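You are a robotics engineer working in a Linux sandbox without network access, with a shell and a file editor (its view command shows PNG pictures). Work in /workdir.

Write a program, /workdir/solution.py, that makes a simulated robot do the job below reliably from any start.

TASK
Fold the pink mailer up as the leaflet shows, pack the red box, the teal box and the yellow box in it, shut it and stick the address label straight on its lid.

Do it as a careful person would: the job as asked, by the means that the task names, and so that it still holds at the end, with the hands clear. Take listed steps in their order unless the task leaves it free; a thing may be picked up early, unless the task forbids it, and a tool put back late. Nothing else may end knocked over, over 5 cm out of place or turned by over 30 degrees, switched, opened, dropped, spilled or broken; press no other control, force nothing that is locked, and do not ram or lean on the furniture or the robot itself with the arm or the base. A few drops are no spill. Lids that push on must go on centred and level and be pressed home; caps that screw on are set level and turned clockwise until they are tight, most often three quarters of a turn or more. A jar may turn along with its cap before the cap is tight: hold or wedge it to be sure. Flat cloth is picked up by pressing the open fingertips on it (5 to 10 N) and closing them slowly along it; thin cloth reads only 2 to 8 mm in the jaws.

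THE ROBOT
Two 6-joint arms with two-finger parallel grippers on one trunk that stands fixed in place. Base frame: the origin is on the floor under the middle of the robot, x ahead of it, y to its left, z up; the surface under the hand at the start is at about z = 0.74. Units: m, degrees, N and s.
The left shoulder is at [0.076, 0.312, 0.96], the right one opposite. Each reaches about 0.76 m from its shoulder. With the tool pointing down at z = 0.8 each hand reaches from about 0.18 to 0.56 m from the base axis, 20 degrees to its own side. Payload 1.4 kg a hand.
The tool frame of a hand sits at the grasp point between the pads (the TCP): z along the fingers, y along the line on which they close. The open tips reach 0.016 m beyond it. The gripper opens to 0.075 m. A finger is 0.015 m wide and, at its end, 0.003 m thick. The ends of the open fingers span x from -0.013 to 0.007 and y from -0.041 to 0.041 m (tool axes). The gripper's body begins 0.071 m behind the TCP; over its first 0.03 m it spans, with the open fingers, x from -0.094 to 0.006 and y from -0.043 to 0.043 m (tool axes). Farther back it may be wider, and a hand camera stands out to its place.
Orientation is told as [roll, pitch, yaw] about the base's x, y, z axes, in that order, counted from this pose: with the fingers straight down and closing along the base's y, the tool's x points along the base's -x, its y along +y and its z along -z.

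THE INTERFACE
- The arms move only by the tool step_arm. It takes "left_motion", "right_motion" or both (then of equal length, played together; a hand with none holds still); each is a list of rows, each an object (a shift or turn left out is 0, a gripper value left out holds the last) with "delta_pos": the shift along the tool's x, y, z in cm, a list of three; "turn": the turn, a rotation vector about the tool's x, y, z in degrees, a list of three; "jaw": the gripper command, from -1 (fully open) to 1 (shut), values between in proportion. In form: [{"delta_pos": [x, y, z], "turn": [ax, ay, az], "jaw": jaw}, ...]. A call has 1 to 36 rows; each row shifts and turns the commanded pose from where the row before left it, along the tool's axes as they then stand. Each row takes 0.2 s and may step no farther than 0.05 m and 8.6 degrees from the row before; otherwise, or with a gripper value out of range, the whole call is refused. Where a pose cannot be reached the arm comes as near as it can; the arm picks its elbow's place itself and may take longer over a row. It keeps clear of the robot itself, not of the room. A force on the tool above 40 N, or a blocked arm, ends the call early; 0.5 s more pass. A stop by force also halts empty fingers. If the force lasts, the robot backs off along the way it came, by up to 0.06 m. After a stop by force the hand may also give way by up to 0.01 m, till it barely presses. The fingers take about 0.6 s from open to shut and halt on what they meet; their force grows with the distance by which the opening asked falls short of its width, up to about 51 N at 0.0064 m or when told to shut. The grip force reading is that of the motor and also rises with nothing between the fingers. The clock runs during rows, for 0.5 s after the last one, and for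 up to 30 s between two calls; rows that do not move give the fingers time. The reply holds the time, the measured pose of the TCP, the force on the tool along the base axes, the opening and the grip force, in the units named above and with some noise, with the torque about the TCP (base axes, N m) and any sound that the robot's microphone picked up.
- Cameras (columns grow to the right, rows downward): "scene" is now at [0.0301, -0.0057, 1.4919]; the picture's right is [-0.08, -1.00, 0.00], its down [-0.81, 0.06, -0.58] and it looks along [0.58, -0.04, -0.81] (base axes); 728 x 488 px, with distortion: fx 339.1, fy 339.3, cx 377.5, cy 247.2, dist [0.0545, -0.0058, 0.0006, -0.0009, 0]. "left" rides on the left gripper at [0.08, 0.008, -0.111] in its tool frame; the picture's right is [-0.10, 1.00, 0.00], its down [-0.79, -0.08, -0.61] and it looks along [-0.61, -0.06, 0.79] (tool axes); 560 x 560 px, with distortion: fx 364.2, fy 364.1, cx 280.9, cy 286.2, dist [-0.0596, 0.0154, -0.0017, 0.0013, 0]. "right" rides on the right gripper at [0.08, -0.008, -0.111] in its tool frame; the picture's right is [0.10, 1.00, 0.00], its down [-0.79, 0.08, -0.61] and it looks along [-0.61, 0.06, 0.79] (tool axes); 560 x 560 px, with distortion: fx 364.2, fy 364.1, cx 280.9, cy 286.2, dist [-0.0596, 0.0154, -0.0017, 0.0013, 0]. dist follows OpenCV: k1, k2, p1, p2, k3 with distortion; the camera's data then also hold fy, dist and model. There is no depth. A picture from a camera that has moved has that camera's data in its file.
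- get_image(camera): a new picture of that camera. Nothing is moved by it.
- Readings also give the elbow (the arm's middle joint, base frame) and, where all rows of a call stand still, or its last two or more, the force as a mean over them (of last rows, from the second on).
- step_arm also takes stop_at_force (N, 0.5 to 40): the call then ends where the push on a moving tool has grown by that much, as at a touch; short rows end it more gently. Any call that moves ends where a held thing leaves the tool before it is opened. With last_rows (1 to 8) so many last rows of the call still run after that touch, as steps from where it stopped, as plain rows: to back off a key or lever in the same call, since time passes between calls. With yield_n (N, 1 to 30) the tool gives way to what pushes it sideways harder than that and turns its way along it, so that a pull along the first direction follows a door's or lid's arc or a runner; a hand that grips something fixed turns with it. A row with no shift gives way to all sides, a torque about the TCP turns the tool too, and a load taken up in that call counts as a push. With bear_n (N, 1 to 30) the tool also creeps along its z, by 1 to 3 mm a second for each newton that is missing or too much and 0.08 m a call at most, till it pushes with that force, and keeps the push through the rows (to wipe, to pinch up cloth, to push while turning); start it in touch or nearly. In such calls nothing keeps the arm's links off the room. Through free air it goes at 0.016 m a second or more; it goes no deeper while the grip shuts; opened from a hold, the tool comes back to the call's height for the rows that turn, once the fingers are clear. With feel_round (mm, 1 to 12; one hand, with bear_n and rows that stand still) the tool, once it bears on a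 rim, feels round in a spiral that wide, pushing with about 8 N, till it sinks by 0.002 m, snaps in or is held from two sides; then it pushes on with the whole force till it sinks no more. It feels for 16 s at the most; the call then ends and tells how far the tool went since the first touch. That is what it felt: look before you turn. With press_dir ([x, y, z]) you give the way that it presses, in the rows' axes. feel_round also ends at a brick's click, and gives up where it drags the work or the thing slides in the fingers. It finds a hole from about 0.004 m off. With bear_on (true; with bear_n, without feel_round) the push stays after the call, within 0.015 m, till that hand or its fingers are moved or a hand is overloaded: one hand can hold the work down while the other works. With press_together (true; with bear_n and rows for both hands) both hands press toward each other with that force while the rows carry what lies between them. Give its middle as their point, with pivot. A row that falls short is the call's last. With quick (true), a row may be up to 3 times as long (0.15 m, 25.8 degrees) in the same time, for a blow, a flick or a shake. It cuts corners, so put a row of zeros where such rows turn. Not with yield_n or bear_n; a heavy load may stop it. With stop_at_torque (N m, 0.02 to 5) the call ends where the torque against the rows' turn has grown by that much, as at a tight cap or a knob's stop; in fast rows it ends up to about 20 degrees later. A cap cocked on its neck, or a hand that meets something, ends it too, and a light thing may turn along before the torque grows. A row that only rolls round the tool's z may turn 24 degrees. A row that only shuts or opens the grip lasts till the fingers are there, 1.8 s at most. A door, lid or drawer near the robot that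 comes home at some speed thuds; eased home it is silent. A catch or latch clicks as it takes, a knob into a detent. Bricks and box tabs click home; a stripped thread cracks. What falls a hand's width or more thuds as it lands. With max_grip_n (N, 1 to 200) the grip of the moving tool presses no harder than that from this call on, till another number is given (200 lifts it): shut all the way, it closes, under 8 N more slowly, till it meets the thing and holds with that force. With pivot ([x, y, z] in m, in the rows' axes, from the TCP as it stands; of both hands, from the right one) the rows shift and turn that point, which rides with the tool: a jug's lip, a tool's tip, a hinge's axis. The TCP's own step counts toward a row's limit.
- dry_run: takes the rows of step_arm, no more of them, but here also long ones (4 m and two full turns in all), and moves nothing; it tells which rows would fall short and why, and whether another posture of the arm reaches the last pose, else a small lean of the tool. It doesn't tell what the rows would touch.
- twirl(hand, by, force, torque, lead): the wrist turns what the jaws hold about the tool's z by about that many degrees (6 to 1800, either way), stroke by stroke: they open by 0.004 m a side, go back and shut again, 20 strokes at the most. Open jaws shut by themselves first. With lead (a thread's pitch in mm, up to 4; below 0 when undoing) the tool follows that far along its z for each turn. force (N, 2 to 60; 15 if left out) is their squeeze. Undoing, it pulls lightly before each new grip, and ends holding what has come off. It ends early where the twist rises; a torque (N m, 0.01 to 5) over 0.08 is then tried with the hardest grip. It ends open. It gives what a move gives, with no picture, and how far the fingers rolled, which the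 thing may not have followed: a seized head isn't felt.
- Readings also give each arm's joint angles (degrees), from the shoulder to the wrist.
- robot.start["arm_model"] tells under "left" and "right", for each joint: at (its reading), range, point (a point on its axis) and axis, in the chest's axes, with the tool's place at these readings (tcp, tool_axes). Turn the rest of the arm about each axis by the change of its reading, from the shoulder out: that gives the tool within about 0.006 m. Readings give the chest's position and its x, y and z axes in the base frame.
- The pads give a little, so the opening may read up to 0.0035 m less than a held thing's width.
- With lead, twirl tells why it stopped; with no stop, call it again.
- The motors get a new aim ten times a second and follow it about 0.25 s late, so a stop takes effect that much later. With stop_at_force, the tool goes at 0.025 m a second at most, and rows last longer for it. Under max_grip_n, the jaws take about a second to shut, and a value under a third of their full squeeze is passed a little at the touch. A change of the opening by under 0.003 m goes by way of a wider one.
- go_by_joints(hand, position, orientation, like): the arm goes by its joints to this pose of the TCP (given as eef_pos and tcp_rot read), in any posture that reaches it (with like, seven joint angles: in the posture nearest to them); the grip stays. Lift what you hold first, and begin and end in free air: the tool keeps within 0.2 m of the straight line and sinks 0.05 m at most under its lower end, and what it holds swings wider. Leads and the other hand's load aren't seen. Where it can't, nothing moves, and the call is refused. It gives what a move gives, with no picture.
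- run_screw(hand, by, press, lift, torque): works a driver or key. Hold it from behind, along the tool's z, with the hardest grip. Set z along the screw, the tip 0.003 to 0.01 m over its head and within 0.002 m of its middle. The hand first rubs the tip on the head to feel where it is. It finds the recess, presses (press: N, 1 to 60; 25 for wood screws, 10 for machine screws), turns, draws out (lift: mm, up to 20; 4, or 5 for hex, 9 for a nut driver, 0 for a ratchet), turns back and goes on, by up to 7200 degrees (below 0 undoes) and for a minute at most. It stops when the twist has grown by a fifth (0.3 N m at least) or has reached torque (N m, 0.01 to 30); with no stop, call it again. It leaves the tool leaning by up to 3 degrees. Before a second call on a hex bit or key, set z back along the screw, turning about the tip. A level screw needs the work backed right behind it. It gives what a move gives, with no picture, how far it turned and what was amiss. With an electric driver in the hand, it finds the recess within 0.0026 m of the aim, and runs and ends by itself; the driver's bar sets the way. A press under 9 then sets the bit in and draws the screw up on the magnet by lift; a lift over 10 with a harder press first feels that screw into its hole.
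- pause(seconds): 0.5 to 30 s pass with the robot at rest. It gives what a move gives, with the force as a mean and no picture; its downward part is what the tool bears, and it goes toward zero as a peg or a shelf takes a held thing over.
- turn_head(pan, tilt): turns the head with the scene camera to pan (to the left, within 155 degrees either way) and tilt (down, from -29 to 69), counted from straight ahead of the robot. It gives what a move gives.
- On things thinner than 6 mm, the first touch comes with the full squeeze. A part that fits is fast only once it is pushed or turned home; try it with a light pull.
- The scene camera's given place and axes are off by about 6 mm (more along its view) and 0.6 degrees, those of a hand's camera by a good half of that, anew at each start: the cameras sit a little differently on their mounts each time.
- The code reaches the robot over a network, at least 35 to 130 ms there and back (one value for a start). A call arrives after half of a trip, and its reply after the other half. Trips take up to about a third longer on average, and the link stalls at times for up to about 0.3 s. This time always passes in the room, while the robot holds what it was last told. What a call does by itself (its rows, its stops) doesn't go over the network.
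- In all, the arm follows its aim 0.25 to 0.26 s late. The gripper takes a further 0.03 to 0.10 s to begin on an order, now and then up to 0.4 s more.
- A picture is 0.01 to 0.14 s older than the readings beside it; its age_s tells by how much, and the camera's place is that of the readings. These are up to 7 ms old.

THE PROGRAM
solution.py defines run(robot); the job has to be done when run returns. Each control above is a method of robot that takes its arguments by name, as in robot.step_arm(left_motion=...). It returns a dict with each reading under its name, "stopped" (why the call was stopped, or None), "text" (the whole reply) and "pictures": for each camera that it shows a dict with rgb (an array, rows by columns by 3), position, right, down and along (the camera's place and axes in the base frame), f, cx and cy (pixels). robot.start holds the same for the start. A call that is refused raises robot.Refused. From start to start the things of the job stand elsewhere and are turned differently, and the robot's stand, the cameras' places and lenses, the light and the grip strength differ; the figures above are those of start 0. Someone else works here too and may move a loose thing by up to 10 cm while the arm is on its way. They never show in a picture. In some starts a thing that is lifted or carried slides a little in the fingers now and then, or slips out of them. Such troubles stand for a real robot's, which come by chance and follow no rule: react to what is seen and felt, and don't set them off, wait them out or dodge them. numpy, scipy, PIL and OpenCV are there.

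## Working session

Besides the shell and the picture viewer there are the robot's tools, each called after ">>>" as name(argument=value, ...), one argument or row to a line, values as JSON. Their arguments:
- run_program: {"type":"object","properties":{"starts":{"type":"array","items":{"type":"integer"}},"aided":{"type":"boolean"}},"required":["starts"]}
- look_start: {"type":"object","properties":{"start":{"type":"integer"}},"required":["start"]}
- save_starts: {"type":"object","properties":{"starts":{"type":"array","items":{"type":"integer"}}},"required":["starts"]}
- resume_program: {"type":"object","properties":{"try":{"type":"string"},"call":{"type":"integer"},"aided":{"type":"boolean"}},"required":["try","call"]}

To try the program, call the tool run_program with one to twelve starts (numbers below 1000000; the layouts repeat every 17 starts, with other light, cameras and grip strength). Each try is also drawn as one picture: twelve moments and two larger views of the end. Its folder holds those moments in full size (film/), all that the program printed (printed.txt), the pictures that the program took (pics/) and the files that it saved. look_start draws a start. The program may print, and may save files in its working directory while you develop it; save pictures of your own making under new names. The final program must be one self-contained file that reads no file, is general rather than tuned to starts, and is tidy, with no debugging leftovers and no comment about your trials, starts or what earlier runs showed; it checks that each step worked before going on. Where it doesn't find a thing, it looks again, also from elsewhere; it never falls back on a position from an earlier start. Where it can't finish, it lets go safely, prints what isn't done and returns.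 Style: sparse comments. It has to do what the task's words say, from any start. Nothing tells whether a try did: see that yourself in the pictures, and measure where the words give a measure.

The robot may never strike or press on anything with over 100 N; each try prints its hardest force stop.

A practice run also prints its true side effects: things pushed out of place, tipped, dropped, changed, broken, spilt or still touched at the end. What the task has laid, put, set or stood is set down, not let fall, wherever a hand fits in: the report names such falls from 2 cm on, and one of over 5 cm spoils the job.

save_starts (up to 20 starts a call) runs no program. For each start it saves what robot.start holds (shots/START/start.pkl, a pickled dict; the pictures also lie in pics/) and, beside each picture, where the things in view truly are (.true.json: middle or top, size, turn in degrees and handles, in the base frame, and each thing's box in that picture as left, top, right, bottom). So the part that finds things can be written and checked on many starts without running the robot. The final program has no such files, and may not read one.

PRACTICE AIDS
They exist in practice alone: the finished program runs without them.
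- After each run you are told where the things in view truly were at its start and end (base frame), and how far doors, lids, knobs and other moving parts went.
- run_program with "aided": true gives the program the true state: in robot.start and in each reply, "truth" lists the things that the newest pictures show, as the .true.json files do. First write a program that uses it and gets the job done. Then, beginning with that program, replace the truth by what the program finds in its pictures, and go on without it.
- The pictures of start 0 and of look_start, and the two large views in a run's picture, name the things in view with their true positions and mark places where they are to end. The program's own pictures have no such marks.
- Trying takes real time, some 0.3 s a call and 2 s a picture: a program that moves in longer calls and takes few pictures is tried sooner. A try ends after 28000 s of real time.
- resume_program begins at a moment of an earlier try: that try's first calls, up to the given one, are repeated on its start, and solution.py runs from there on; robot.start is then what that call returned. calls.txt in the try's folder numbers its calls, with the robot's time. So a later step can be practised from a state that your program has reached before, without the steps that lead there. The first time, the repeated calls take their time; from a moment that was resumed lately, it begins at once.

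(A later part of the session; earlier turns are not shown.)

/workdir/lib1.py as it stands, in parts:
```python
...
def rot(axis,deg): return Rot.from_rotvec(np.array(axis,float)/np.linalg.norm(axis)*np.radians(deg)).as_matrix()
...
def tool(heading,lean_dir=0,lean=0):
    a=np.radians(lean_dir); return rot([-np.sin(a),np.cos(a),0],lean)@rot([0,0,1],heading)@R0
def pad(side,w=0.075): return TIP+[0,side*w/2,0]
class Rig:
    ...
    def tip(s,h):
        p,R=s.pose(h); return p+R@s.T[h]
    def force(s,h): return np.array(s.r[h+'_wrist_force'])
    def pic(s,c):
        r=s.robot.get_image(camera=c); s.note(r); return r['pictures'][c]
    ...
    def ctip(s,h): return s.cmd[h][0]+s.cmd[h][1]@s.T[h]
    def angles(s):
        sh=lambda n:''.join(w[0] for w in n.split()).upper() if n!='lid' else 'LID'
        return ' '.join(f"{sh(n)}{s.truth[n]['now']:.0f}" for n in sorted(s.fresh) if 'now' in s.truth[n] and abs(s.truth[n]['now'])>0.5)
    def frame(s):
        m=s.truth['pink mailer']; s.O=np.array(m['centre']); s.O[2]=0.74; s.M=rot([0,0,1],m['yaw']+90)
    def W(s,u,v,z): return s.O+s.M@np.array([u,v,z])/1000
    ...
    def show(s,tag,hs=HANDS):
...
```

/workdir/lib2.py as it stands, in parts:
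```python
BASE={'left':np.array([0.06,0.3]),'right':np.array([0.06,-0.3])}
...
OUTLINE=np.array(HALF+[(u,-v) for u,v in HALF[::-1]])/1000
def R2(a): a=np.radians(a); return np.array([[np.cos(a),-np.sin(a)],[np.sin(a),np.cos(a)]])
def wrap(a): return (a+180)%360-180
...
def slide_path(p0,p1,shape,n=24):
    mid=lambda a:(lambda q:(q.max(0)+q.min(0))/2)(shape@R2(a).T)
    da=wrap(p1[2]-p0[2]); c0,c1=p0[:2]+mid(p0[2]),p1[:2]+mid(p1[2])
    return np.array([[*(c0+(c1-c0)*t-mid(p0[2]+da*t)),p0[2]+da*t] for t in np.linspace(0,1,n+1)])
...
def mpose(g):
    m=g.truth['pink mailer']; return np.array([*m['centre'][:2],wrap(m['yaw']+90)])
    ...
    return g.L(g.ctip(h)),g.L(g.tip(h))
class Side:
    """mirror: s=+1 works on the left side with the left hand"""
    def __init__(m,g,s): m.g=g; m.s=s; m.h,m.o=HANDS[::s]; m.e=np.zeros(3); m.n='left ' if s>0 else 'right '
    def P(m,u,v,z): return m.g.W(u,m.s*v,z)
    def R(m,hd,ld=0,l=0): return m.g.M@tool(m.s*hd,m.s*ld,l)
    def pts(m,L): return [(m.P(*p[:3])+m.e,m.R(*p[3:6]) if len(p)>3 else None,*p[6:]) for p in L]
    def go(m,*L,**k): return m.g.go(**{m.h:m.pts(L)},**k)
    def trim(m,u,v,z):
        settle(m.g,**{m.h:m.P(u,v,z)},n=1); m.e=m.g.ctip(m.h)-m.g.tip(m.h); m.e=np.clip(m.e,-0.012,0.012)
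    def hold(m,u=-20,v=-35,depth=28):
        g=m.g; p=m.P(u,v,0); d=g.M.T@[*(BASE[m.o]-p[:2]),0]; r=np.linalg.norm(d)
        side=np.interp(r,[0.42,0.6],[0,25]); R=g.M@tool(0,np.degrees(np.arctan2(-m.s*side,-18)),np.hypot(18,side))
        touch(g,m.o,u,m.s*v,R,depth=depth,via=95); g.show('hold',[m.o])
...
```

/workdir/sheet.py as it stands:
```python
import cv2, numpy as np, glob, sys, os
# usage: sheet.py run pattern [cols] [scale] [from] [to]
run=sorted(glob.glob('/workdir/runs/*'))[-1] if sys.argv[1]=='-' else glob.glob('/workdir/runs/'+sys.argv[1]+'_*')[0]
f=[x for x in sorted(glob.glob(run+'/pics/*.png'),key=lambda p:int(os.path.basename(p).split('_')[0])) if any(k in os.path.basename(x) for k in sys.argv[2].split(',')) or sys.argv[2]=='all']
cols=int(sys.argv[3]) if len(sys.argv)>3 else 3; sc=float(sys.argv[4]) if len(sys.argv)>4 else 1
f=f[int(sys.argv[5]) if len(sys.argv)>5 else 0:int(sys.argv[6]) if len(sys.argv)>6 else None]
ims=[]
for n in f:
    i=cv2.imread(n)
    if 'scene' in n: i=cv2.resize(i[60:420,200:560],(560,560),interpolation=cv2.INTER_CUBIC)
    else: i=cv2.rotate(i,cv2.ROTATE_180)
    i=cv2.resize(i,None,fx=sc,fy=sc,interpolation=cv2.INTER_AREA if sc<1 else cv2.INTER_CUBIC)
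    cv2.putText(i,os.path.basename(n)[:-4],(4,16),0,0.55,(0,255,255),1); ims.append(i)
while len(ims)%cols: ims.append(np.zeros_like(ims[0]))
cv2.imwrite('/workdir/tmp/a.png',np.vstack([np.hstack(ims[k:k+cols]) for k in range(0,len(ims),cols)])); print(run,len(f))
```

View /workdir/tmp/a.png

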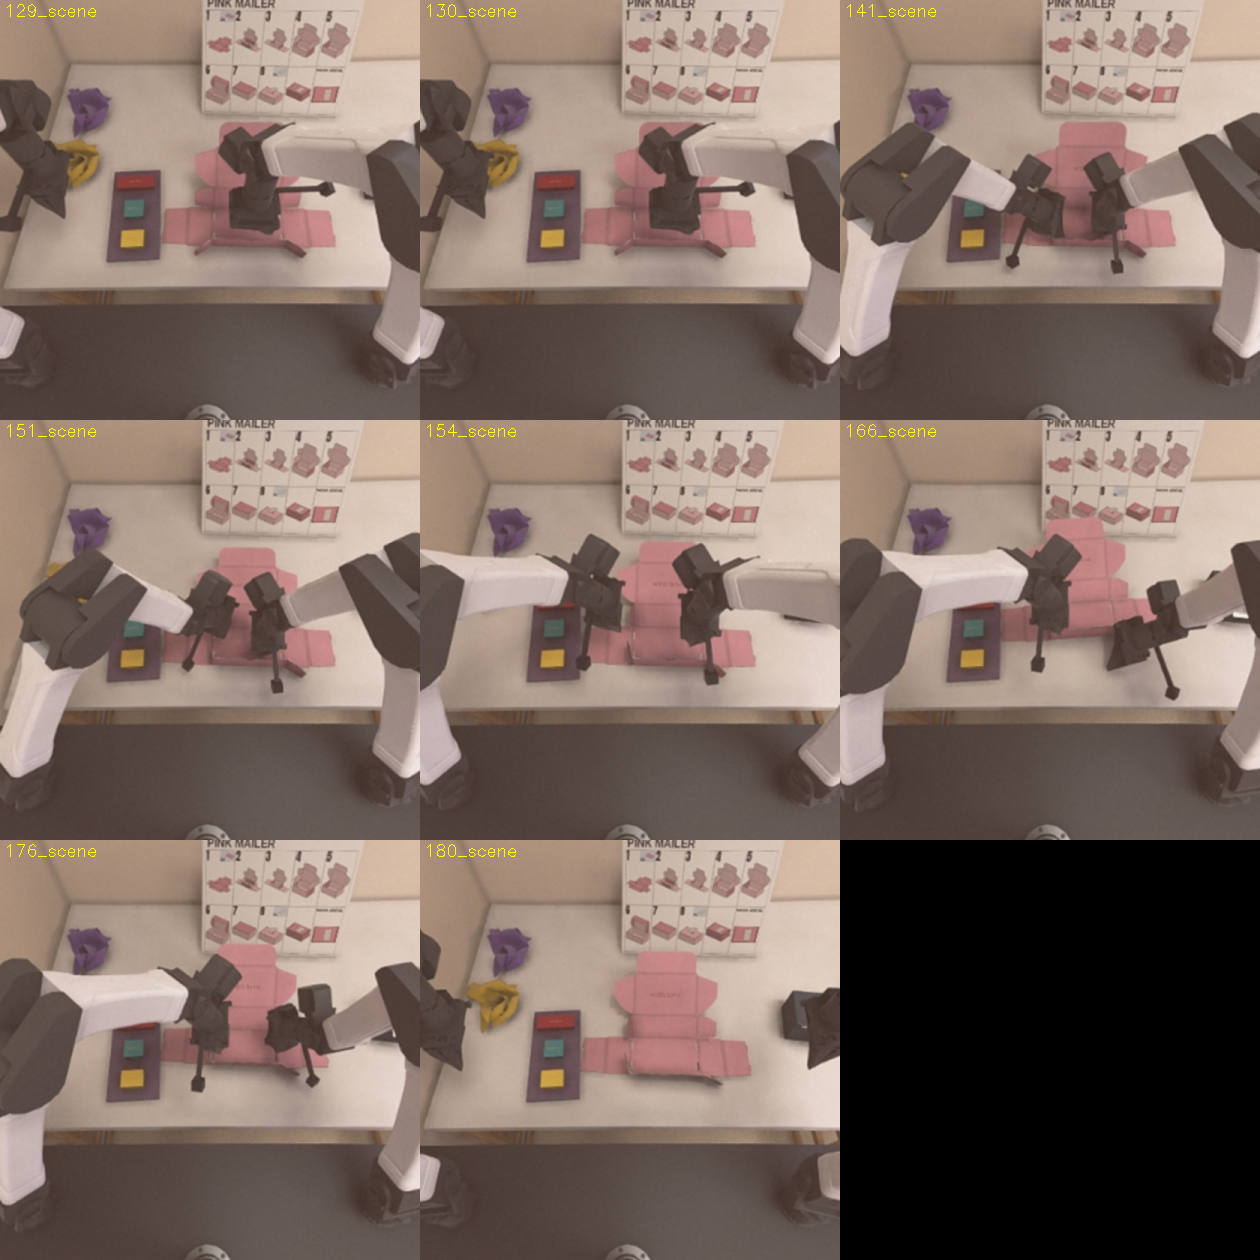

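```bash
cd /workdir; tail -3 runs/020_start5/calls.txt; cut -c1-200 runs/020_start5/printed.txt | tail -22; sed -n '/^def run/,/^STATE/p' runs/020_start5/solution.py | cut -c1-200 | grep -v STATE; head -3 runs/021_start5/printed.txt; grep -n "get_image" runs/021_start5/calls.txt | head
```

```text
21 34.9 s step_arm
22 35.0 s get_image
23 36.0 s pause
   >> None ['the left forearm leant on something, up to 15 N']
pose [  0.427  -0.176 -20.   ]
drag [-0.088  0.06 ] [ 0.088 -0.06 ] 25 25 0.05461764962819188
   >> None ['the left forearm leant on something, up to 13 N']
press  l c[-90 63 -18] m[-87.8 59.3 4.4] e[-1 0 0] F[0.1 -0.4 8.4] r c[86 -60 -17] m[89.3 -59.5 0.7] e[1 0 0] F[-2.3 -0.8 7.2] | M[0 0 1] -110/0 
dragged l c[-47 193 -18] m[-39.3 188. 3.7] e[-1 -2 0] F[-0.2 0.2 3.2] r c[-99 -17 -17] m[-56.8 -7.7 2.5] e[1 -8 0] F[6.2 -2.1 12.2] | M[-58 75 1] -158/0 
settled l c[-57 195 -18] m[-39.4 188.9 4.1] e[-2 -3 0] F[3.3 -0.4 7.1] r c[-146 -37 -17] m[-90.1 -4.9 2.4] e[ 6 -11 -1] F[6.3 0.6 11.8] | M[-75 78 1] -166/0 
lifted  l c[-39 189 70] m[-41.9 189.3 60.5] e[-1 1 0] F[0.2 -0.2 -1.1] r c[-90 -5 70] m[-92.1 -10.5 63.1] e[-1 0 0] F[-0.4 0.1 -1.5] | M[-75 78 1] -166/0 
pose [  0.383  -0.077 -76.   ]
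drag [-0.035 -0.06 ] [0.255 0.05 ] 25 25 0.0
press  l c[-148 75 -18] m[-144.5 72.9 3.3] e[0 0 0] F[-0.8 0.2 7.5] r c[105 -106 -17] m[109.6 -106.2 1.1] e[-1 -1 0] F[0.1 0.6 6.5] | M[-75 78 1] -166/0 
dragged l c[-142 101 -18] m[-143.6 76.5 2.5] e[-4 0 0] F[-0.7 -2.4 6.1] r c[ 59 -136 -17] m[100.3 -113.9 2.3] e[4 -8 0] F[3.5 2.1 6.5] | M[-75 78 1] -166/0 
settled l c[-141 127 -18] m[-136.6 97.9 2.7] e[-6 0 0] F[1.2 -4.1 7.7] r c[ 16 -160 -17] m[ 64.4 -137.6 1.9] e[ 4 -10 0] F[3.9 3.1 8.1] | M[-72 84 1] -173/0 
lifted  l c[-137 98 70] m[-137.9 98.9 61.9] e[-1 1 0] F[-0.5 0.8 -0.4] r c[ 64 -138 70] m[ 61. -136.1 63.6] e[1 1 0] F[-0.4 1.2 0. ] | M[-72 84 1] -174/0 
pose [  0.388  -0.072 -84.   ]
drag [-0.035 -0.125] [0.255 0.   ] 25 25 0.0
   >> press ["left hand out of reach, approached as far as the arm can: row 3 (row 3: the arm would meet the robot's body; short by 0.007 m and 0.0 degrees)"]
press  l c[-202 65 -17] m[-200.8 60.1 3.5] e[-1 0 0] F[-1.4 2.8 3.6] r c[ 38 -148 -14] m[ 39.5 -143.2 1. ] e[1 0 0] F[0.5 0.1 6.3] | M[-72 84 1] -174/0 
dragged l c[-202 81 -17] m[-199.8 62.  3.4] e[-3 0 0] F[1.1 -3. 5.2] r c[ 15 -156 -14] m[ 38.6 -142.8 1.5] e[2 -4 0] F[3.3 1.5 8.7] | M[-72 84 1] -174/0 
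settled l c[-207 101 -17] m[-199.1 75.  3.1] e[-5 -1 0] F[1.2 -2.7 3.9] r c[-25 -170 -14] m[ 25.4 -148.5 2.4] e[ 4 -10 0] F[3.9 2.8 8.9] | M[-72 86 1] -176/0 
lifted  l c[-199 75 70] m[-201.6 75.3 70.8] e[0 1 0] F[0.1 -0.7 -1.5] r c[ 25 -148 70] m[ 21.7 -147.9 62.7] e[1 1 0] F[-0.4 -0.1 -0.9] | M[-72 86 1] -176/0 
pose [  0.389  -0.071 -86.   ]
def run(robot):
    g=Rig(robot); g.frame(); g.xmin=0.26
    D=rpy2R([0,0,0])
    g.go(left=([0.3,0.45,0.94],D,1),right=([0.3,-0.45,0.94],D,1),v=0.22)
    robot.turn_head(pan=0,tilt=62)
    g.pic('scene')
    place(g,np.array([0.39,-0.07,-90]))
    g.pic('scene'); g.wait(0.5)
resumed 36.0 36.0
hold  l c[-44 -1 -47] m[-39.2 -0.8 0.4] e[-1 -2 0] F[-8.3 -3.3 15.2] | M[1 0 1] -176/0 
land  r c[299 -5 -10] m[295.1 0.6 -0.4] e[1 0 0] F[-0.4 0.1 7.5] | M[1 0 1] -176/0 
3:3 3.6 s get_image
22:22 35.0 s get_image
24:24 36.1 s get_image
36:36 50.1 s get_image
37:37 50.2 s get_image
39:39 52.2 s get_image
40:40 52.3 s get_image
```

```bash
cd /workdir; python3 - <<'E'
s=open('lib2.py').read()
s=s[:s.index('class Side:')]
s+='''class Work:
    """one hand working in a frame on the mailer: origin (u, v), x turned by `turn`, mirrored if s<0"""
    def __init__(m,g,h,u=0,v=0,turn=0,s=1):
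        m.g=g; m.h=h; m.s=s; m.e=np.zeros(3); m.O=g.W(u,v,0); m.M=g.M@rot(Z,turn)
    def P(m,x,y,z): return m.O+m.M@[x,m.s*y,z]/1000
    def R(m,hd,ld=0,l=0): return m.M@tool(m.s*hd,m.s*ld,l)
    def at(m): return m.M.T@(m.g.tip(m.h)-m.O)*1000*[1,m.s,1]
    def pts(m,L): return [(m.P(*p[:3])+m.e,m.R(*p[3:6]) if len(p)>3 else None,*p[6:]) for p in L]
    def go(m,*L,**k): return m.g.go(**{m.h:m.pts(L)},**k)
    def trim(m,*p):
        m.go(p,v=0.06); m.e=np.clip(m.g.ctip(m.h)-m.g.tip(m.h),-0.014,0.014)
    def land(m,x,y,o,depth,via=60,jaw=1):
        m.go((x,y,via,*o,jaw),(x,y,26),v=0.2); m.trim(x,y,13); m.go((x,y,-depth),v=0.06); return m.at()[2]
def park(g,*hs):
    g.go(**{h:[(np.array([*g.tip(h)[:2],max(0.86,g.tip(h)[2])]),None),(np.array([0.3,0.33 if h=='left' else -0.36,0.92]),tool(0))] for h in hs},v=0.2)
def reach_lean(g,h,p,lean_dir,lean):
    """the wanted lean (mailer frame), plus what the arm needs to reach p"""
    d=g.M.T@[*(BASE[h]-p[:2]),0]; r=np.linalg.norm(d); d=d[:2]/r; L=lean*R2(lean_dir)[:,0]
    L=L+d*max(0,np.interp(r,[0.36,0.44,0.52,0.59,0.65],[-15,0,15,30,45])-L@d)
    return np.degrees(np.arctan2(L[1],L[0])),np.linalg.norm(L)
def hold(g,h,u,v,hd,lean_dir,lean,depth=22,via=60):
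    m=Work(g,h); m.land(u,v,(hd,*reach_lean(g,h,g.W(u,v,0),lean_dir,lean)),depth,via); g.show('hold',[h])
def unhold(g,h,z=70):
    p=g.tip(h); g.go(**{h:[(p+[0,0,0.01],None),(np.array([*p[:2],0.74+z/1000]),None)]},v=0.15)
def lift_edge(m,hd,y,L,path):
    """pins the edge that lies at x=L with the finger tips and takes it along path"""
    z0=m.land(L+13.5,y,(hd,0,0),2,via=40); m.g.show('land',[m.h])
    m.go((L-12,y,z0-1,hd,0,1),(L-37,y,z0-1,hd,0,5),v=0.05,tag='push')
    m.go(*[(x,y,z0+z,hd,0,l) for x,z,l in path],v=0.08,tag='up'); return z0
def press_to(m,x,y,z,o):
    c=z
    for i in range(5):
        m.go((x,y,c,*o),v=0.06,tag='press'); e=m.at()[2]-z
        if e<1.5: break
        c-=min(e*1.1+2,14)
def carry(g,h,goal,u=-60,v=-35):
    g.pic('scene'); g.frame(); m=Work(g,h); hd=min((90,-90),key=lambda a:abs(wrap(mpose(g)[2]/2+goal[2]/2+a-(30 if h=='right' else -30))))
    m.go((u,v,110,hd,0,0,0),(u,v,70),v=0.2); m.trim(u,v,62); m.go((u,v,42),v=0.1)
    g.go(**{h:(None,None,1)},wait=2,tag='grip')
    p0=mpose(g); t0=g.ctip(h); R=g.cmd[h][1]; pts=[]
    for x,y,a in slide_path(p0,np.array(goal),OUTLINE[abs(OUTLINE[:,0])<0.07],12)[1:]:
        Q=rot(Z,a-p0[2]); pts.append((Q@(t0-[*p0[:2],0])+[x,y,0],Q@R))
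    g.go(**{h:pts},v=0.15,tag='carried')
    g.go(**{h:[(None,None,0)]*3+[(g.ctip(h)+[0,0,0.07],None)]},tag='left it')
    g.pic('scene'); g.frame(); print(mpose(g))
'''
open('lib2.py','w').write(s)
E
cat > body.py <<'E'
def overfold(g,m,hd,L,name,zend,lean):
    y=25
    for k in range(3):
        z0=lift_edge(m,hd,y,L,[(L-40,22,7),(2,L-10,12),(-28,L-15,20)])
        m.go((5,y,80,hd,0,15),(L+8,y,70),(L+18,y,25,hd,0,20),(L+14,y,z0+9,hd,0,25),v=0.15,tag='away')
        if g.a(name)>15: break
    m.go((L-17,y,z0+9),(10,y,z0+0.5*L),(-25,y,z0+0.66*L,hd,0,lean),(-0.8*L,y,z0+0.5*L),v=0.1,tag='arc')
    press_to(m,-0.82*L,y,z0+zend,(hd,0,lean))
    m.go((-0.7*L,y,45),(10,y,75),(L,y,85),v=0.15,tag='back')
def front_wall(g):
    hold(g,'right',38,0,90,0,22)
    overfold(g,Work(g,'left',-56,0,180),-90,61.5,'front wall',19,15)
    unhold(g,'right')
def flap(g):
    m=Work(g,'right',227.3,0,0); m.go((70,0,80,90,0,0),v=0.2)
    g.go(left=(g.W(-40,-20,100),None),v=0.2)
    hold(g,'left',135,-15,90,180,25,via=90)
    overfold(g,m,90,56.2,'tuck flap',4,20)
    unhold(g,'left',90)
def back_wall(g):
    hold(g,'left',-32,0,90,180,16,via=90)
    m=Work(g,'right',118,0,0); L=110
    z0=lift_edge(m,90,0,L+2,[(L-38,30,7),(L-50,62,9),(L-66,85,10)])
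    m.go((L+25,0,80,90,0,10),(L+35,0,30,90,0,25),(L+25,0,z0+9,90,0,32),v=0.15,tag='away')
    m=Work(g,'right'); m.trim(240,0,z0+9)
    m.go((200,0,z0+8,90,0,42),(150,0,z0+8,90,0,46),v=0.1,tag='under')
    for u,z,l in ((105,8,46),(88,16,46),(72,32,42),(55,46,40),(32,48,35),(8,40,30)):
        m.go((u,0,z0+z,90,0,l),v=0.1,tag='arc')
    g.pic('scene')
    press_to(m,0,0,z0+17,(90,0,25))
    g.pic('scene')
    m.go((20,0,40,90,0,35),(80,0,35,90,0,45),(150,0,35),(230,0,60,90,0,30),v=0.1,tag='back')
    unhold(g,'left',100); g.pic('scene'); print(g.angles())
def run(robot):
    g=Rig(robot); g.pic('scene'); g.frame()
    front_wall(g); g.pic('scene'); g.frame(); flap(g); g.pic('scene'); g.frame(); back_wall(g)
E
./mk 020
```

```text
23:21:33
```

>>> resume_program(
  try="020_start5",
  call=23,
  aided=true,
)

```text
start 5: the program ran to its end; ended at 147 s after 79 calls; force stops 1, the hardest at 40 N; side effects: none; picture: runs/029_start5/film.png
truly, at the start (base frame, m): pink mailer middle [0.427, -0.176, 0.741], turned -110.0 degrees; red box middle [0.524, 0.158, 0.759], turned -91.0 degrees; pink mailer inside top [0.431, -0.178, 0.742], turned -110.0 degrees; teal box middle [0.439, 0.16, 0.76], turned -91.0 degrees; yellow box middle [0.354, 0.161, 0.759], turned -91.0 degrees; address label middle [0.467, -0.48, 0.815], turned -98.0 degrees; pink mailer right front ear middle [0.308, -0.253, 0.741], turned to -0.0 degrees (shut 90.0, open 0.0); pink mailer right outer wall middle [0.385, -0.291, 0.741], turned to -0.0 degrees (shut 90.0, open 0.0); pink mailer front wall middle [0.345, -0.147, 0.741], turned to 0.0 degrees (shut 90.0, open 0.0); pink mailer right wall top middle [0.374, -0.322, 0.741], turned to 0.0 degrees (shut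 90.0, open 0.0); purple gift board middle [0.439, 0.16, 0.745], turned -91.0 degrees; pink mailer right inner wall middle [0.362, -0.353, 0.741], turned to 0.0 degrees (shut 90.0, open 0.0); pink mailer left front ear middle [0.385, -0.041, 0.741], turned to -0.0 degrees (shut 90.0, open 0.0); pink mailer right back ear middle [0.468, -0.312, 0.741], turned to 0.0 degrees (shut 90.0, open 0.0); pink mailer back wall middle [0.509, -0.206, 0.741], turned to -0.0 degrees (shut 90.0, open 0.0); pink mailer left inner wall middle [0.491, 0.0, 0.741], turned to 0.0 degrees (shut 90.0, open 0.0)
truly, at the end (base frame, m): pink mailer middle [0.377, -0.09, 0.741], turned -164.0 degrees; red box middle [0.524, 0.158, 0.759], turned -91.0 degrees; pink mailer inside top [0.378, -0.094, 0.742], turned -164.0 degrees; teal box middle [0.439, 0.16, 0.76], turned -91.0 degrees; yellow box middle [0.354, 0.161, 0.759], turned -91.0 degrees; address label middle [0.467, -0.48, 0.815], turned -98.0 degrees; pink mailer tuck flap middle [0.446, -0.336, 0.741], turned to 0.6 degrees (shut 90.0, open 0.0); pink mailer lid middle [0.423, -0.256, 0.741], turned to 0.0 degrees (shut 90.0, open 0.0); pink mailer right lid wing middle [0.322, -0.286, 0.741], turned to 0.6 degrees (shut 90.0, open 0.0); pink mailer left lid wing middle [0.526, -0.229, 0.741], turned to 0.4 degrees (shut 90.0, open 0.0); pink mailer front wall middle [0.353, -0.007, 0.747], turned to 11.5 degrees (shut 90.0, open 0.0); pink mailer back wall middle [0.4, -0.174, 0.741], turned to -0.0 degrees (shut 90.0, open 0.0); pink mailer right front ear middle [0.245, -0.039, 0.747], turned to 0.3 degrees (shut 90.0, open 0.0); pink mailer right outer wall middle [0.259, -0.123, 0.741], turned to 0.1 degrees (shut 90.0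, open 0.0); pink mailer left front ear middle [0.463, 0.023, 0.747], turned to 0.3 degrees (shut 90.0, open 0.0); pink mailer right back ear middle [0.291, -0.202, 0.741], turned to 0.4 degrees (shut 90.0, open 0.0)
truly, parts that move: pink mailer right front ear turns from 90 (shut) to 0 (open) degrees: -0 at the start, -0 to 0.4 on the way, 0.3 at the end; pink mailer right outer wall turns from 90 (shut) to 0 (open) degrees: -0 at the start, -0 to 0.2 on the way, 0.1 at the end; pink mailer front wall turns from 90 (shut) to 0 (open) degrees: 0 at the start, 0 to 17.7 on the way, 11.5 at the end; pink mailer right wall top turns from 90 (shut) to 0 (open) degrees: 0 at the start, -0.4 to 0.1 on the way, -0.3 at the end; pink mailer right inner wall turns from 90 (shut) to 0 (open) degrees: 0 at the start, 0 to 0 on the way, -0 at the end; pink mailer left front ear turns from 90 (shut) to 0 (open) degrees: -0 at the start, -0 to 0.3 on the way, 0.3 at the end; pink mailer right back ear turns from 90 (shut) to 0 (open) degrees: 0 at the start, 0 to 0.4 on the way, 0.4 at the end; pink mailer back wall turns from 90 (shut) to 0 (open) degrees: -0 at the start, -0.1 to 0.2 on the way, -0 at the end
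d  r c[297 22 -10] m[296.4 23.8 1.4] e[1 0 0] F[-0.5 -2.2 4.6] | M[11 1 1] -167/0 
push  r c[247 22 -8] m[276.9 26.9 2. ] e[1 -5 0] F[2.2 0.3 5.5] | M[11 0 1] -167/0 
up   r c[199 22 34] m[202.9 22. 32.8] e[0 -1 0] F[-0.6 -0.7 -0.4] | M[11 0 1] -167/0 
away  r c[298 22 2] m[293.4 25.8 26.6] e[0 0 -1] F[-1.3 -1.4 5. ] | M[11 0 1] -167/0 
land  r c[296 22 -10] m[298.3 24.8 0.3] e[1 0 0] F[1.4 1.3 4.5] | M[11 0 1] -167/0 
push  r c[245 22 -9] m[291.4 26.2 0.6] e[1 -8 0] F[9.3 1.1 3.7] | M[10 -1 1] -166/0 
up   r c[198 22 33] m[201.1 20.3 31.1] e[0 -1 0] F[-0.1 -1.5 0.3] | M[0 -8 1] -164/0 RLW1
away  r c[296 22 1] m[290.4 24.4 24.4] e[0 0 -1] F[-2.6 -1.5 7.3] | M[0 -8 1] -164/0 RLW1
arc  r c[181 22 20] m[180.3 17.8 15.2] e[-1 1 0] F[-0.1 1.6 0.3] | M[0 -8 1] -164/0 RLW1
press  r c[180 22 -4] m[181.8 24.5 3.1] e[1 0 0] F[0.5 0.6 0.6] | M[0 -8 1] -164/0 RLW1
back  r c[282 22 77] m[279.3 23.4 79.2] e[1 0 0] F[-2.6 -2.7 -0.1] | M[0 -8 1] -164/0 RLW1
hold  l c[-36 1 -36] m[-28.6 -1. 2.3] e[-1 -2 0] F[-5.2 -0.3 11.7] | M[0 0 1] -164/0 FW12
land  r c[243 -4 -9] m[242.8 0.6 1.5] e[1 0 0] F[-0. -0.5 5.7] | M[0 0 1] -164/0 FW12 RLW1
push  r c[193 -4 -7] m[218.6 3. 2. ] e[1 -5 0] F[2.9 -1. 4.7] | M[0 0 1] -164/0 FW12 RLW1
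up   r c[162 -4 79] m[164.1 -7.8 71.4] e[-1 -1 0] F[-0.4 -0.2 -0.4] | M[1 0 1] -164/0 FW12 RLW1
STOP away stopped in row 7 (right hand): the force on the tool passed its limit at 40 N (the readings are from after the stop); the commanded pose is now the measured one
away  r c[259 -2 18] m[258.8 -2.1 18.4] e[0 0 0] F[1.9 1.9 2.4] | M[1 0 1] -164/0 FW12 RLW1
under  r c[135 -2 4] m[139.5 -4.8 2. ] e[0 -1 0] F[0.9 -0.2 -0.1] | M[0 0 1] -164/0 FW12 RLW1
arc  r c[90 -2 4] m[93.1 -6.9 1.9] e[-1 0 0] F[1. 2.2 -0.6] | M[-6 0 1] -164/0 FW12 RLW1
arc  r c[73 -2 12] m[76.1 -8.7 6.8] e[-1 0 1] F[0.5 1. -0.5] | M[-6 0 1] -164/0 FW12 RLW1
arc  r c[57 -2 28] m[56.8 -5.7 24.9] e[-1 1 0] F[1.2 1.1 0.2] | M[-6 0 1] -164/0 FW12 RLW1
arc  r c[40 -2 42] m[40.3 -4.7 38.5] e[0 1 0] F[1.3 0.9 -0.4] | M[-6 0 1] -164/0 FW12
arc  r c[17 -2 44] m[15.8 -4.2 40.8] e[0 1 0] F[0.3 0.4 0.1] | M[-6 0 1] -164/0 FW12
arc  r c[-7 -2 36] m[-7.9 -6.7 32.4] e[-1 1 0] F[-0.6 -0.4 -0.2] | M[-6 0 1] -164/0 FW12
press  r c[-15 -2 13] m[-15.1 1. 20.9] e[1 1 0] F[0.4 0.2 1.2] | M[-6 0 1] -164/0 FW12
press  r c[-15 -2 9] m[-15.2 0.4 15.3] e[1 1 0] F[-0.1 0.3 0.3] | M[-6 0 1] -164/0 FW12
back  r c[215 -2 55] m[209.7 -5.9 46.2] e[-1 1 0] F[-1.6 -0.6 -0.1] | M[-6 0 1] -164/0 FW12 RLW1 TF1
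FW12 RLW1 TF1
```

```bash
cd /workdir; cut -c1-200 $(ls -d runs/* | tail -1)/printed.txt | head -30; python3 sheet.py - scene 3 0.7
```

```text
resumed 36.0 36.0
hold  r c[37 -3 -28] m[38.5 1.7 -1.2] e[1 0 0] F[5.2 -2.7 15.5] | M[0 0 1] -176/0 
land  l c[-136 -26 -16] m[-129.2 -26.8 0. ] e[0 -1 0] F[1.1 0.2 7.1] | M[0 0 1] -176/0 
push  l c[-86 -26 -15] m[-114.2 -28.5 0.6] e[-1 5 0] F[-6.3 -0.7 5.8] | M[-1 0 1] -176/0 
up   l c[-33 -26 33] m[-37.4 -28.3 32.2] e[-1 1 0] F[1.4 2.9 -1.5] | M[0 0 1] -176/0 
away  l c[-137 -26 -5] m[-134.8 -25.  7. ] e[0 0 0] F[0.8 -0.2 0.1] | M[0 0 1] -176/0 
land  l c[-133 -26 -16] m[-131.3 -26.1 -0.2] e[0 0 0] F[-1.3 1. 8.5] | M[0 0 1] -176/0 
push  l c[-83 -26 -15] m[-113.5 -27.5 0.4] e[-1 6 0] F[-7.8 -0.8 6.1] | M[0 0 1] -176/0 
up   l c[-30 -26 32] m[-34.3 -27. 33.8] e[0 1 0] F[1.5 1.2 0.2] | M[1 -1 1] -175/0 FW2
away  l c[-134 -26 -5] m[-131.2 -25.5 6.4] e[0 1 0] F[0.1 -0. 1.2] | M[1 -1 1] -175/0 FW2
land  l c[-134 -27 -16] m[-130.4 -25.4 0.2] e[0 -1 0] F[-1. -0.3 6.1] | M[1 -1 1] -175/0 FW2
push  l c[-84 -27 -15] m[-112.7 -26.5 0.5] e[0 5 0] F[-7.1 -0.2 6.7] | M[1 -1 1] -175/0 FW2
up   l c[-31 -27 33] m[-96.7 -34.7 17.6] e[-2 14 1] F[-10.8 0.4 1.8] | M[10 -3 1] -172/0 FW18
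away  l c[-135 -27 -5] m[-132.7 -23.8 7.2] e[1 0 0] F[0.7 0.8 -0.4] | M[12 -3 1] -171/0 FW10 LOW1
arc  l c[-10 -27 17] m[-89.4 -33.6 11.8] e[-2 16 1] F[-11.6 -0.9 3.7] | M[18 -3 1] -169/0 FW11 LOW1
press  l c[-9 -27 5] m[-84.7 -36.3 1. ] e[-3 15 1] F[-12.1 -0.9 5. ] | M[24 -4 1] -168/0 FW1 LOW1
back  l c[-121 -27 71] m[-121.5 -27.6 72.5] e[-1 1 0] F[1.2 2.4 0.5] | M[23 -4 1] -168/0 FW12 LOW1
hold  l c[134 -18 -36] m[149.5 -9.3 8.5] e[1 -4 0] F[-0.9 -0.4 4.5] | M[13 1 1] -167/0 
land  r c[296 22 -10] m[297.1 25.6 1.6] e[1 0 0] F[0.1 -0.5 2.7] | M[13 1 1] -167/0 
push  r c[245 22 -8] m[272.2 30.3 2.3] e[2 -5 0] F[3.2 1.5 4.5] | M[11 1 1] -167/0 
up   r c[198 22 34] m[201.4 22.1 37. ] e[0 -1 0] F[-1.1 -2.1 -0.1] | M[11 1 1] -167/0 
away  r c[296 22 2] m[290.9 24.4 24.8] e[0 -1 0] F[-3.3 -2.5 7.2] | M[11 1 1] -167/0 
land  r c[297 22 -10] m[296.4 23.8 1.4] e[1 0 0] F[-0.5 -2.2 4.6] | M[11 1 1] -167/0 
push  r c[247 22 -8] m[276.9 26.9 2. ] e[1 -5 0] F[2.2 0.3 5.5] | M[11 0 1] -167/0 
up   r c[199 22 34] m[202.9 22. 32.8] e[0 -1 0] F[-0.6 -0.7 -0.4] | M[11 0 1] -167/0 
away  r c[298 22 2] m[293.4 25.8 26.6] e[0 0 -1] F[-1.3 -1.4 5. ] | M[11 0 1] -167/0 
land  r c[296 22 -10] m[298.3 24.8 0.3] e[1 0 0] F[1.4 1.3 4.5] | M[11 0 1] -167/0 
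push  r c[245 22 -9] m[291.4 26.2 0.6] e[1 -8 0] F[9.3 1.1 3.7] | M[10 -1 1] -166/0 
up   r c[198 22 33] m[201.1 20.3 31.1] e[0 -1 0] F[-0.1 -1.5 0.3] | M[0 -8 1] -164/0 RLW1
away  r c[296 22 1] m[290.4 24.4 24.4] e[0 0 -1] F[-2.6 -1.5 7.3] | M[0 -8 1] -164/0 RLW1
/workdir/runs/029_start5 6
```

```bash
cd /workdir; cp body.py body029.py; cat > body.py <<'E'
def lv(hd,x,y): return (hd,np.degrees(np.arctan2(y,x)),np.hypot(x,y))
def trial(g,m,hd,L,name,y,yaw,tx,lean,off,vup=0.08,dz=1):
    s=np.sign(-hd); o=lambda l:lv(hd+s*yaw,l,s*tx)
    m.go((L+14,y,22,*o(0),1),v=0.2); m.trim(L+14,y,10); m.go((L+14,y,-2),v=0.06); z0=m.at()[2]
    m.go((L-12,y,z0-dz,*o(lean*0.3)),(L-off,y,z0-dz,*o(lean)),v=0.06); a=m.at(); F=g.force(m.h)@m.M
    m.go((L-off,y,z0+34),v=vup); b=m.at(); g.pic('scene')
    print(f'yaw{yaw} tx{tx} l{lean} off{off} v{vup} dz{dz}: x{a[0]-L:.0f} z{a[2]-z0:.1f} F{F[0]:.0f},{F[2]:.0f} -> x{b[0]-L:.0f} z{b[2]-z0:.0f} A{g.a(name):.0f}')
    if g.a(name)>3:
        m.go((L+12,y,z0+30),(L-15,y,40),(L-15,y,z0-3),(L-15,y,25),v=0.15) if g.a(name)>14 else m.go((L+12,y,z0+30),v=0.15)
def run(robot):
    g=Rig(robot); g.pic('scene'); g.frame()
    hold(g,'right',38,0,90,0,22)
    m=Work(g,'left',-56,0,180)
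    for yaw,tx in ((0,0),(20,8),(-20,-8),(0,8),(0,-8),(20,0),(-20,0),(40,8)):
        for y,lean in ((-25,5),(25,5),(25,0)): trial(g,m,-90,61.5,'front wall',y,yaw,tx,lean,37)
E
./mk 020
```

```text
23:30:32
```

>>> resume_program(
  try="020_start5",
  call=23,
  aided=true,
)

```text
start 5: the program ran to its end; ended at 186 s after 155 calls; force stops 0; side effects: gift mailer is still touched; picture: runs/030_start5/film.png
truly, at the start (base frame, m): pink mailer middle [0.427, -0.176, 0.741], turned -110.0 degrees; red box middle [0.524, 0.158, 0.759], turned -91.0 degrees; pink mailer inside top [0.431, -0.178, 0.742], turned -110.0 degrees; teal box middle [0.439, 0.16, 0.76], turned -91.0 degrees; yellow box middle [0.354, 0.161, 0.759], turned -91.0 degrees; address label middle [0.467, -0.48, 0.815], turned -98.0 degrees; pink mailer right front ear middle [0.308, -0.253, 0.741], turned to -0.0 degrees (shut 90.0, open 0.0); pink mailer right outer wall middle [0.385, -0.291, 0.741], turned to -0.0 degrees (shut 90.0, open 0.0); pink mailer front wall middle [0.345, -0.147, 0.741], turned to 0.0 degrees (shut 90.0, open 0.0); pink mailer right wall top middle [0.374, -0.322, 0.741], turned to 0.0 degrees (shut 90.0, open 0.0); purple gift board middle [0.439, 0.16, 0.745], turned -91.0 degrees; pink mailer right inner wall middle [0.362, -0.353, 0.741], turned to 0.0 degrees (shut 90.0, open 0.0); pink mailer left front ear middle [0.385, -0.041, 0.741], turned to -0.0 degrees (shut 90.0, open 0.0); pink mailer right back ear middle [0.468, -0.312, 0.741], turned to 0.0 degrees (shut 90.0, open 0.0); pink mailer back wall middle [0.509, -0.206, 0.741], turned to -0.0 degrees (shut 90.0, open 0.0); pink mailer left inner wall middle [0.491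, 0.0, 0.741], turned to 0.0 degrees (shut 90.0, open 0.0)
truly, at the end (base frame, m): pink mailer middle [0.389, -0.065, 0.741], turned -176.0 degrees; red box middle [0.524, 0.158, 0.759], turned -91.0 degrees; pink mailer inside top [0.39, -0.069, 0.742], turned -176.0 degrees; teal box middle [0.439, 0.16, 0.76], turned -91.0 degrees; yellow box middle [0.354, 0.161, 0.759], turned -91.0 degrees; pink mailer back wall middle [0.395, -0.152, 0.741], turned to 0.0 degrees (shut 90.0, open 0.0); pink mailer front wall middle [0.383, 0.021, 0.741], turned to -0.0 degrees (shut 90.0, open 0.0); pink mailer right front ear middle [0.271, 0.012, 0.741], turned to 0.3 degrees (shut 90.0, open 0.0); pink mailer right back ear middle [0.282, -0.158, 0.741], turned to 0.3 degrees (shut 90.0, open 0.0); pink mailer left back ear middle [0.508, -0.143, 0.741], turned to 0.3 degrees (shut 90.0, open 0.0); pink mailer lid middle [0.401, -0.238, 0.741], turned to -0.0 degrees (shut 90.0, open 0.0); pink mailer right outer wall middle [0.268, -0.074, 0.741], turned to 0.0 degrees (shut 90.0, open 0.0); pink mailer left outer wall middle [0.511, -0.057, 0.741], turned to 0.0 degrees (shut 90.0, open 0.0); pink mailer left front ear middle [0.496, 0.027, 0.741], turned to 0.2 degrees (shut 90.0, open 0.0); pink mailer right wall top middle [0.234, -0.076, 0.741], turned to 0.1 degrees (shut 90.0, open 0.0); purple gift board middle [0.439, 0.16, 0.745], turned -91.0 degrees
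truly, parts that move: pink mailer right front ear turns from 90 (shut) to 0 (open) degrees: -0 at the start, -0 to 0.4 on the way, 0.3 at the end; pink mailer right outer wall turns from 90 (shut) to 0 (open) degrees: -0 at the start, -0 to -0 on the way, 0 at the end; pink mailer front wall turns from 90 (shut) to 0 (open) degrees: 0 at the start, 0 to 11.7 on the way, -0 at the end; pink mailer right wall top turns from 90 (shut) to 0 (open) degrees: 0 at the start, 0 to 0.1 on the way, 0.1 at the end; pink mailer right inner wall turns from 90 (shut) to 0 (open) degrees: 0 at the start, 0 to 0 on the way, -0 at the end; pink mailer left front ear turns from 90 (shut) to 0 (open) degrees: -0 at the start, -0 to 0.3 on the way, 0.2 at the end; pink mailer right back ear turns from 90 (shut) to 0 (open) degrees: 0 at the start, 0 to 0.3 on the way, 0.3 at the end; pink mailer back wall turns from 90 (shut) to 0 (open) degrees: -0 at the start, -0 to 0.3 on the way, 0 at the end
resumed 36.0 36.0
hold  r c[37 -2 -28] m[38.7 1.2 -1.1] e[1 0 0] F[4.8 -2.6 14.6] | M[0 0 1] -176/0 
yaw0 tx0 l5 off37 v0.08 dz1: x-4 z0.5 F6,5 -> x-4 z8 A6
yaw0 tx0 l5 off37 v0.08 dz1: x-3 z-0.1 F8,3 -> x-4 z14 A12
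yaw0 tx0 l0 off37 v0.08 dz1: x-3 z0.8 F7,3 -> x-3 z13 A10
yaw20 tx8 l5 off37 v0.08 dz1: x-0 z0.2 F9,6 -> x-18 z15 A0
yaw20 tx8 l5 off37 v0.08 dz1: x0 z0.5 F6,6 -> x-22 z23 A0
yaw20 tx8 l0 off37 v0.08 dz1: x1 z0.9 F7,5 -> x-18 z17 A1
yaw-20 tx-8 l5 off37 v0.08 dz1: x-1 z0.1 F8,2 -> x-2 z12 A10
yaw-20 tx-8 l5 off37 v0.08 dz1: x-1 z-2.4 F7,-0 -> x-28 z22 A0
yaw-20 tx-8 l0 off37 v0.08 dz1: x-1 z-0.0 F9,-0 -> x-26 z21 A0
yaw0 tx8 l5 off37 v0.08 dz1: x-2 z-0.1 F7,3 -> x-13 z17 A-0
yaw0 tx8 l5 off37 v0.08 dz1: x-2 z0.4 F8,4 -> x-21 z20 A-0
yaw0 tx8 l0 off37 v0.08 dz1: x-1 z0.4 F7,3 -> x-2 z15 A12
yaw0 tx-8 l5 off37 v0.08 dz1: x-1 z0.1 F10,4 -> x-1 z8 A6
yaw0 tx-8 l5 off37 v0.08 dz1: x-1 z-0.4 F9,3 -> x-16 z18 A-0
yaw0 tx-8 l0 off37 v0.08 dz1: x-0 z-1.8 F7,2 -> x-27 z20 A-0
yaw20 tx0 l5 off37 v0.08 dz1: x-30 z0.7 F2,0 -> x-28 z20 A-0
yaw20 tx0 l5 off37 v0.08 dz1: x3 z0.6 F8,5 -> x-21 z20 A-0
yaw20 tx0 l0 off37 v0.08 dz1: x3 z-0.7 F7,3 -> x-22 z25 A1
yaw-20 tx0 l5 off37 v0.08 dz1: x1 z0.4 F8,4 -> x0 z10 A8
yaw-20 tx0 l5 off37 v0.08 dz1: x1 z0.4 F8,4 -> x-24 z21 A1
yaw-20 tx0 l0 off37 v0.08 dz1: x2 z-0.9 F8,2 -> x-21 z22 A0
yaw40 tx8 l5 off37 v0.08 dz1: x5 z0.5 F8,7 -> x-19 z17 A0
yaw40 tx8 l5 off37 v0.08 dz1: x6 z0.4 F10,9 -> x-24 z19 A-0
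yaw40 tx8 l0 off37 v0.08 dz1: x6 z1.1 F10,9 -> x-15 z19 A-0
```

```bash
cd /workdir; cat > body.py <<'E'
def lv(hd,x,y): return (hd,np.degrees(np.arctan2(y,x)),np.hypot(x,y))
def trial(g,m,hd,L,name,y,yaw=0,tx=0,lean=5,off=37,vup=0.08,dz=1,jaw=1,l0=0):
    s=np.sign(-hd); o=lambda l:lv(hd+s*yaw,l,s*tx)
    m.go((L+14,y,22,*o(l0),jaw),v=0.2); m.trim(L+14,y,10); m.go((L+14,y,-2),v=0.06); z0=m.at()[2]
    m.go((L-12,y,z0-dz,*o(l0+(lean-l0)*0.3)),(L-off,y,z0-dz,*o(lean)),v=0.06); a=m.at(); F=g.force(m.h)@m.M
    m.go((L-off,y,z0+32),v=vup); b=m.at()
    print(f'hd{hd} jaw{jaw} yaw{yaw} tx{tx} l{lean} off{off} v{vup}: x{a[0]-L:.0f} F{F[0]:.0f},{F[2]:.0f} -> x{b[0]-L:.0f} z{b[2]-z0:.0f} A{g.a(name):.0f}')
    if g.a(name)>3:
        m.go((L+12,y,z0+30),(L-15,y,40),(L-15,y,z0-3),(L-15,y,25),v=0.15) if g.a(name)>14 else m.go((L+12,y,z0+30),v=0.15)
def run(robot):
    g=Rig(robot); g.pic('scene'); g.frame()
    hold(g,'right',45,0,90,0,30)
    for k in (dict(off=22,lean=2),dict(off=22,lean=7),dict(lean=10),dict(off=50,lean=10),dict(vup=0.2),dict(vup=0.03),dict(yaw=6),dict(yaw=-6)):
        g.frame(); m=Work(g,'left',-56,0,180)
        for y in (-25,25,-35): trial(g,m,-90,61.5,'front wall',y,**k)
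    g.T['left']=pad(1)
    for k in (dict(lean=11,l0=6),dict(lean=8,l0=6,off=22)):
        g.frame(); m=Work(g,'left',-56,0,180)
        for y in (-25,25,-35): trial(g,m,-90,61.5,'front wall',y,jaw=-1,**k)
E
./mk 020
```

```text
23:59:17
```

>>> resume_program(
  try="020_start5",
  call=23,
  aided=true,
)

```text
start 5: the program ran to its end; ended at 225 s after 171 calls; force stops 0; side effects: gift mailer is still touched; picture: runs/031_start5/film.png
truly, at the start (base frame, m): pink mailer middle [0.427, -0.176, 0.741], turned -110.0 degrees; red box middle [0.524, 0.158, 0.759], turned -91.0 degrees; pink mailer inside top [0.431, -0.178, 0.742], turned -110.0 degrees; teal box middle [0.439, 0.16, 0.76], turned -91.0 degrees; yellow box middle [0.354, 0.161, 0.759], turned -91.0 degrees; address label middle [0.467, -0.48, 0.815], turned -98.0 degrees; pink mailer right front ear middle [0.308, -0.253, 0.741], turned to -0.0 degrees (shut 90.0, open 0.0); pink mailer right outer wall middle [0.385, -0.291, 0.741], turned to -0.0 degrees (shut 90.0, open 0.0); pink mailer front wall middle [0.345, -0.147, 0.741], turned to 0.0 degrees (shut 90.0, open 0.0); pink mailer right wall top middle [0.374, -0.322, 0.741], turned to 0.0 degrees (shut 90.0, open 0.0); purple gift board middle [0.439, 0.16, 0.745], turned -91.0 degrees; pink mailer right inner wall middle [0.362, -0.353, 0.741], turned to 0.0 degrees (shut 90.0, open 0.0); pink mailer left front ear middle [0.385, -0.041, 0.741], turned to -0.0 degrees (shut 90.0, open 0.0); pink mailer right back ear middle [0.468, -0.312, 0.741], turned to 0.0 degrees (shut 90.0, open 0.0); pink mailer back wall middle [0.509, -0.206, 0.741], turned to -0.0 degrees (shut 90.0, open 0.0); pink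 mailer left inner wall middle [0.491, 0.0, 0.741], turned to 0.0 degrees (shut 90.0, open 0.0)
truly, at the end (base frame, m): pink mailer middle [0.39, -0.06, 0.741], turned -176.0 degrees; red box middle [0.524, 0.158, 0.759], turned -91.0 degrees; pink mailer inside top [0.39, -0.064, 0.742], turned -176.0 degrees; teal box middle [0.439, 0.16, 0.76], turned -91.0 degrees; yellow box middle [0.354, 0.161, 0.759], turned -91.0 degrees; pink mailer back wall middle [0.396, -0.147, 0.741], turned to 0.0 degrees (shut 90.0, open 0.0); pink mailer front wall middle [0.383, 0.026, 0.741], turned to -0.0 degrees (shut 90.0, open 0.0); pink mailer left front ear middle [0.496, 0.033, 0.741], turned to 0.0 degrees (shut 90.0, open 0.0); pink mailer left back ear middle [0.509, -0.137, 0.741], turned to 0.3 degrees (shut 90.0, open 0.0); pink mailer lid middle [0.402, -0.233, 0.741], turned to 0.0 degrees (shut 90.0, open 0.0); pink mailer left outer wall middle [0.511, -0.051, 0.741], turned to 0.0 degrees (shut 90.0, open 0.0); pink mailer right back ear middle [0.283, -0.154, 0.741], turned to 0.3 degrees (shut 90.0, open 0.0); pink mailer right outer wall middle [0.268, -0.069, 0.741], turned to 0.0 degrees (shut 90.0, open 0.0); pink mailer left wall top middle [0.544, -0.049, 0.741], turned to -0.0 degrees (shut 90.0, open 0.0); purple gift board middle [0.439, 0.16, 0.745], turned -91.0 degrees; pink mailer right front ear middle [0.271, 0.017, 0.741], turned to 0.1 degrees (shut 90.0, open 0.0)
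truly, parts that move: pink mailer right front ear turns from 90 (shut) to 0 (open) degrees: -0 at the start, -0 to 0.4 on the way, 0.1 at the end; pink mailer right outer wall turns from 90 (shut) to 0 (open) degrees: -0 at the start, -0 to 0.1 on the way, 0 at the end; pink mailer front wall turns from 90 (shut) to 0 (open) degrees: 0 at the start, 0 to 7.3 on the way, -0 at the end; pink mailer right wall top turns from 90 (shut) to 0 (open) degrees: 0 at the start, 0 to 0.1 on the way, -0 at the end; pink mailer right inner wall turns from 90 (shut) to 0 (open) degrees: 0 at the start, 0 to 0 on the way, -0 at the end; pink mailer left front ear turns from 90 (shut) to 0 (open) degrees: -0 at the start, -0 to 0.3 on the way, 0 at the end; pink mailer right back ear turns from 90 (shut) to 0 (open) degrees: 0 at the start, 0 to 0.3 on the way, 0.3 at the end; pink mailer back wall turns from 90 (shut) to 0 (open) degrees: -0 at the start, -0 to 3.7 on the way, 0 at the end
resumed 36.0 36.0
hold  r c[43 -3 -28] m[41. 3.9 -1.5] e[1 2 0] F[4. 0.3 10.4] | M[-5 1 1] -177/0 
hd-90 jaw1 yaw0 tx0 l2 off22 v0.08: x0 F3,3 -> x-6 z13 A1
hd-90 jaw1 yaw0 tx0 l2 off22 v0.08: x-2 F5,2 -> x-2 z15 A6
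hd-90 jaw1 yaw0 tx0 l2 off22 v0.08: x-1 F5,2 -> x-12 z15 A1
hd-90 jaw1 yaw0 tx0 l7 off22 v0.08: x-3 F3,3 -> x-10 z17 A1
hd-90 jaw1 yaw0 tx0 l7 off22 v0.08: x-3 F3,5 -> x-4 z17 A5
hd-90 jaw1 yaw0 tx0 l7 off22 v0.08: x7 F3,7 -> x-8 z16 A1
hd-90 jaw1 yaw0 tx0 l10 off37 v0.08: x-4 F6,4 -> x-5 z11 A6
hd-90 jaw1 yaw0 tx0 l10 off37 v0.08: x-4 F5,7 -> x-5 z12 A6
hd-90 jaw1 yaw0 tx0 l10 off37 v0.08: x-4 F5,6 -> x-3 z8 A4
hd-90 jaw1 yaw0 tx0 l10 off50 v0.08: x-5 F9,7 -> x-5 z5 A3
hd-90 jaw1 yaw0 tx0 l10 off50 v0.08: x-5 F12,6 -> x-7 z7 A5
hd-90 jaw1 yaw0 tx0 l10 off50 v0.08: x-5 F7,5 -> x-6 z6 A4
hd-90 jaw1 yaw0 tx0 l5 off37 v0.2: x-4 F7,5 -> x-4 z7 A5
hd-90 jaw1 yaw0 tx0 l5 off37 v0.2: x-4 F8,4 -> x-4 z12 A7
hd-90 jaw1 yaw0 tx0 l5 off37 v0.2: x-4 F8,3 -> x-4 z10 A6
hd-90 jaw1 yaw0 tx0 l5 off37 v0.03: x-33 F1,0 -> x-32 z20 A0
hd-90 jaw1 yaw0 tx0 l5 off37 v0.03: x-31 F1,0 -> x-32 z21 A0
hd-90 jaw1 yaw0 tx0 l5 off37 v0.03: x-4 F8,4 -> x-4 z10 A6
hd-90 jaw1 yaw6 tx0 l5 off37 v0.08: x-3 F8,2 -> x-4 z11 A7
hd-90 jaw1 yaw6 tx0 l5 off37 v0.08: x-3 F7,4 -> x-25 z22 A0
hd-90 jaw1 yaw6 tx0 l5 off37 v0.08: x-3 F8,4 -> x-3 z9 A6
hd-90 jaw1 yaw-6 tx0 l5 off37 v0.08: x-5 F5,4 -> x-5 z8 A5
hd-90 jaw1 yaw-6 tx0 l5 off37 v0.08: x-4 F6,4 -> x-5 z14 A7
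hd-90 jaw1 yaw-6 tx0 l5 off37 v0.08: x-4 F5,4 -> x-4 z8 A4
hd-90 jaw-1 yaw0 tx0 l11 off37 v0.08: x-7 F8,3 -> x-32 z18 A1
hd-90 jaw-1 yaw0 tx0 l11 off37 v0.08: x-6 F6,1 -> x-30 z20 A0
hd-90 jaw-1 yaw0 tx0 l11 off37 v0.08: x-5 F5,4 -> x-23 z12 A0
hd-90 jaw-1 yaw0 tx0 l8 off22 v0.08: x-18 F-0,-0 -> x-14 z20 A0
hd-90 jaw-1 yaw0 tx0 l8 off22 v0.08: x-5 F4,1 -> x-12 z16 A0
hd-90 jaw-1 yaw0 tx0 l8 off22 v0.08: x-5 F4,2 -> x-14 z13 A-0
```

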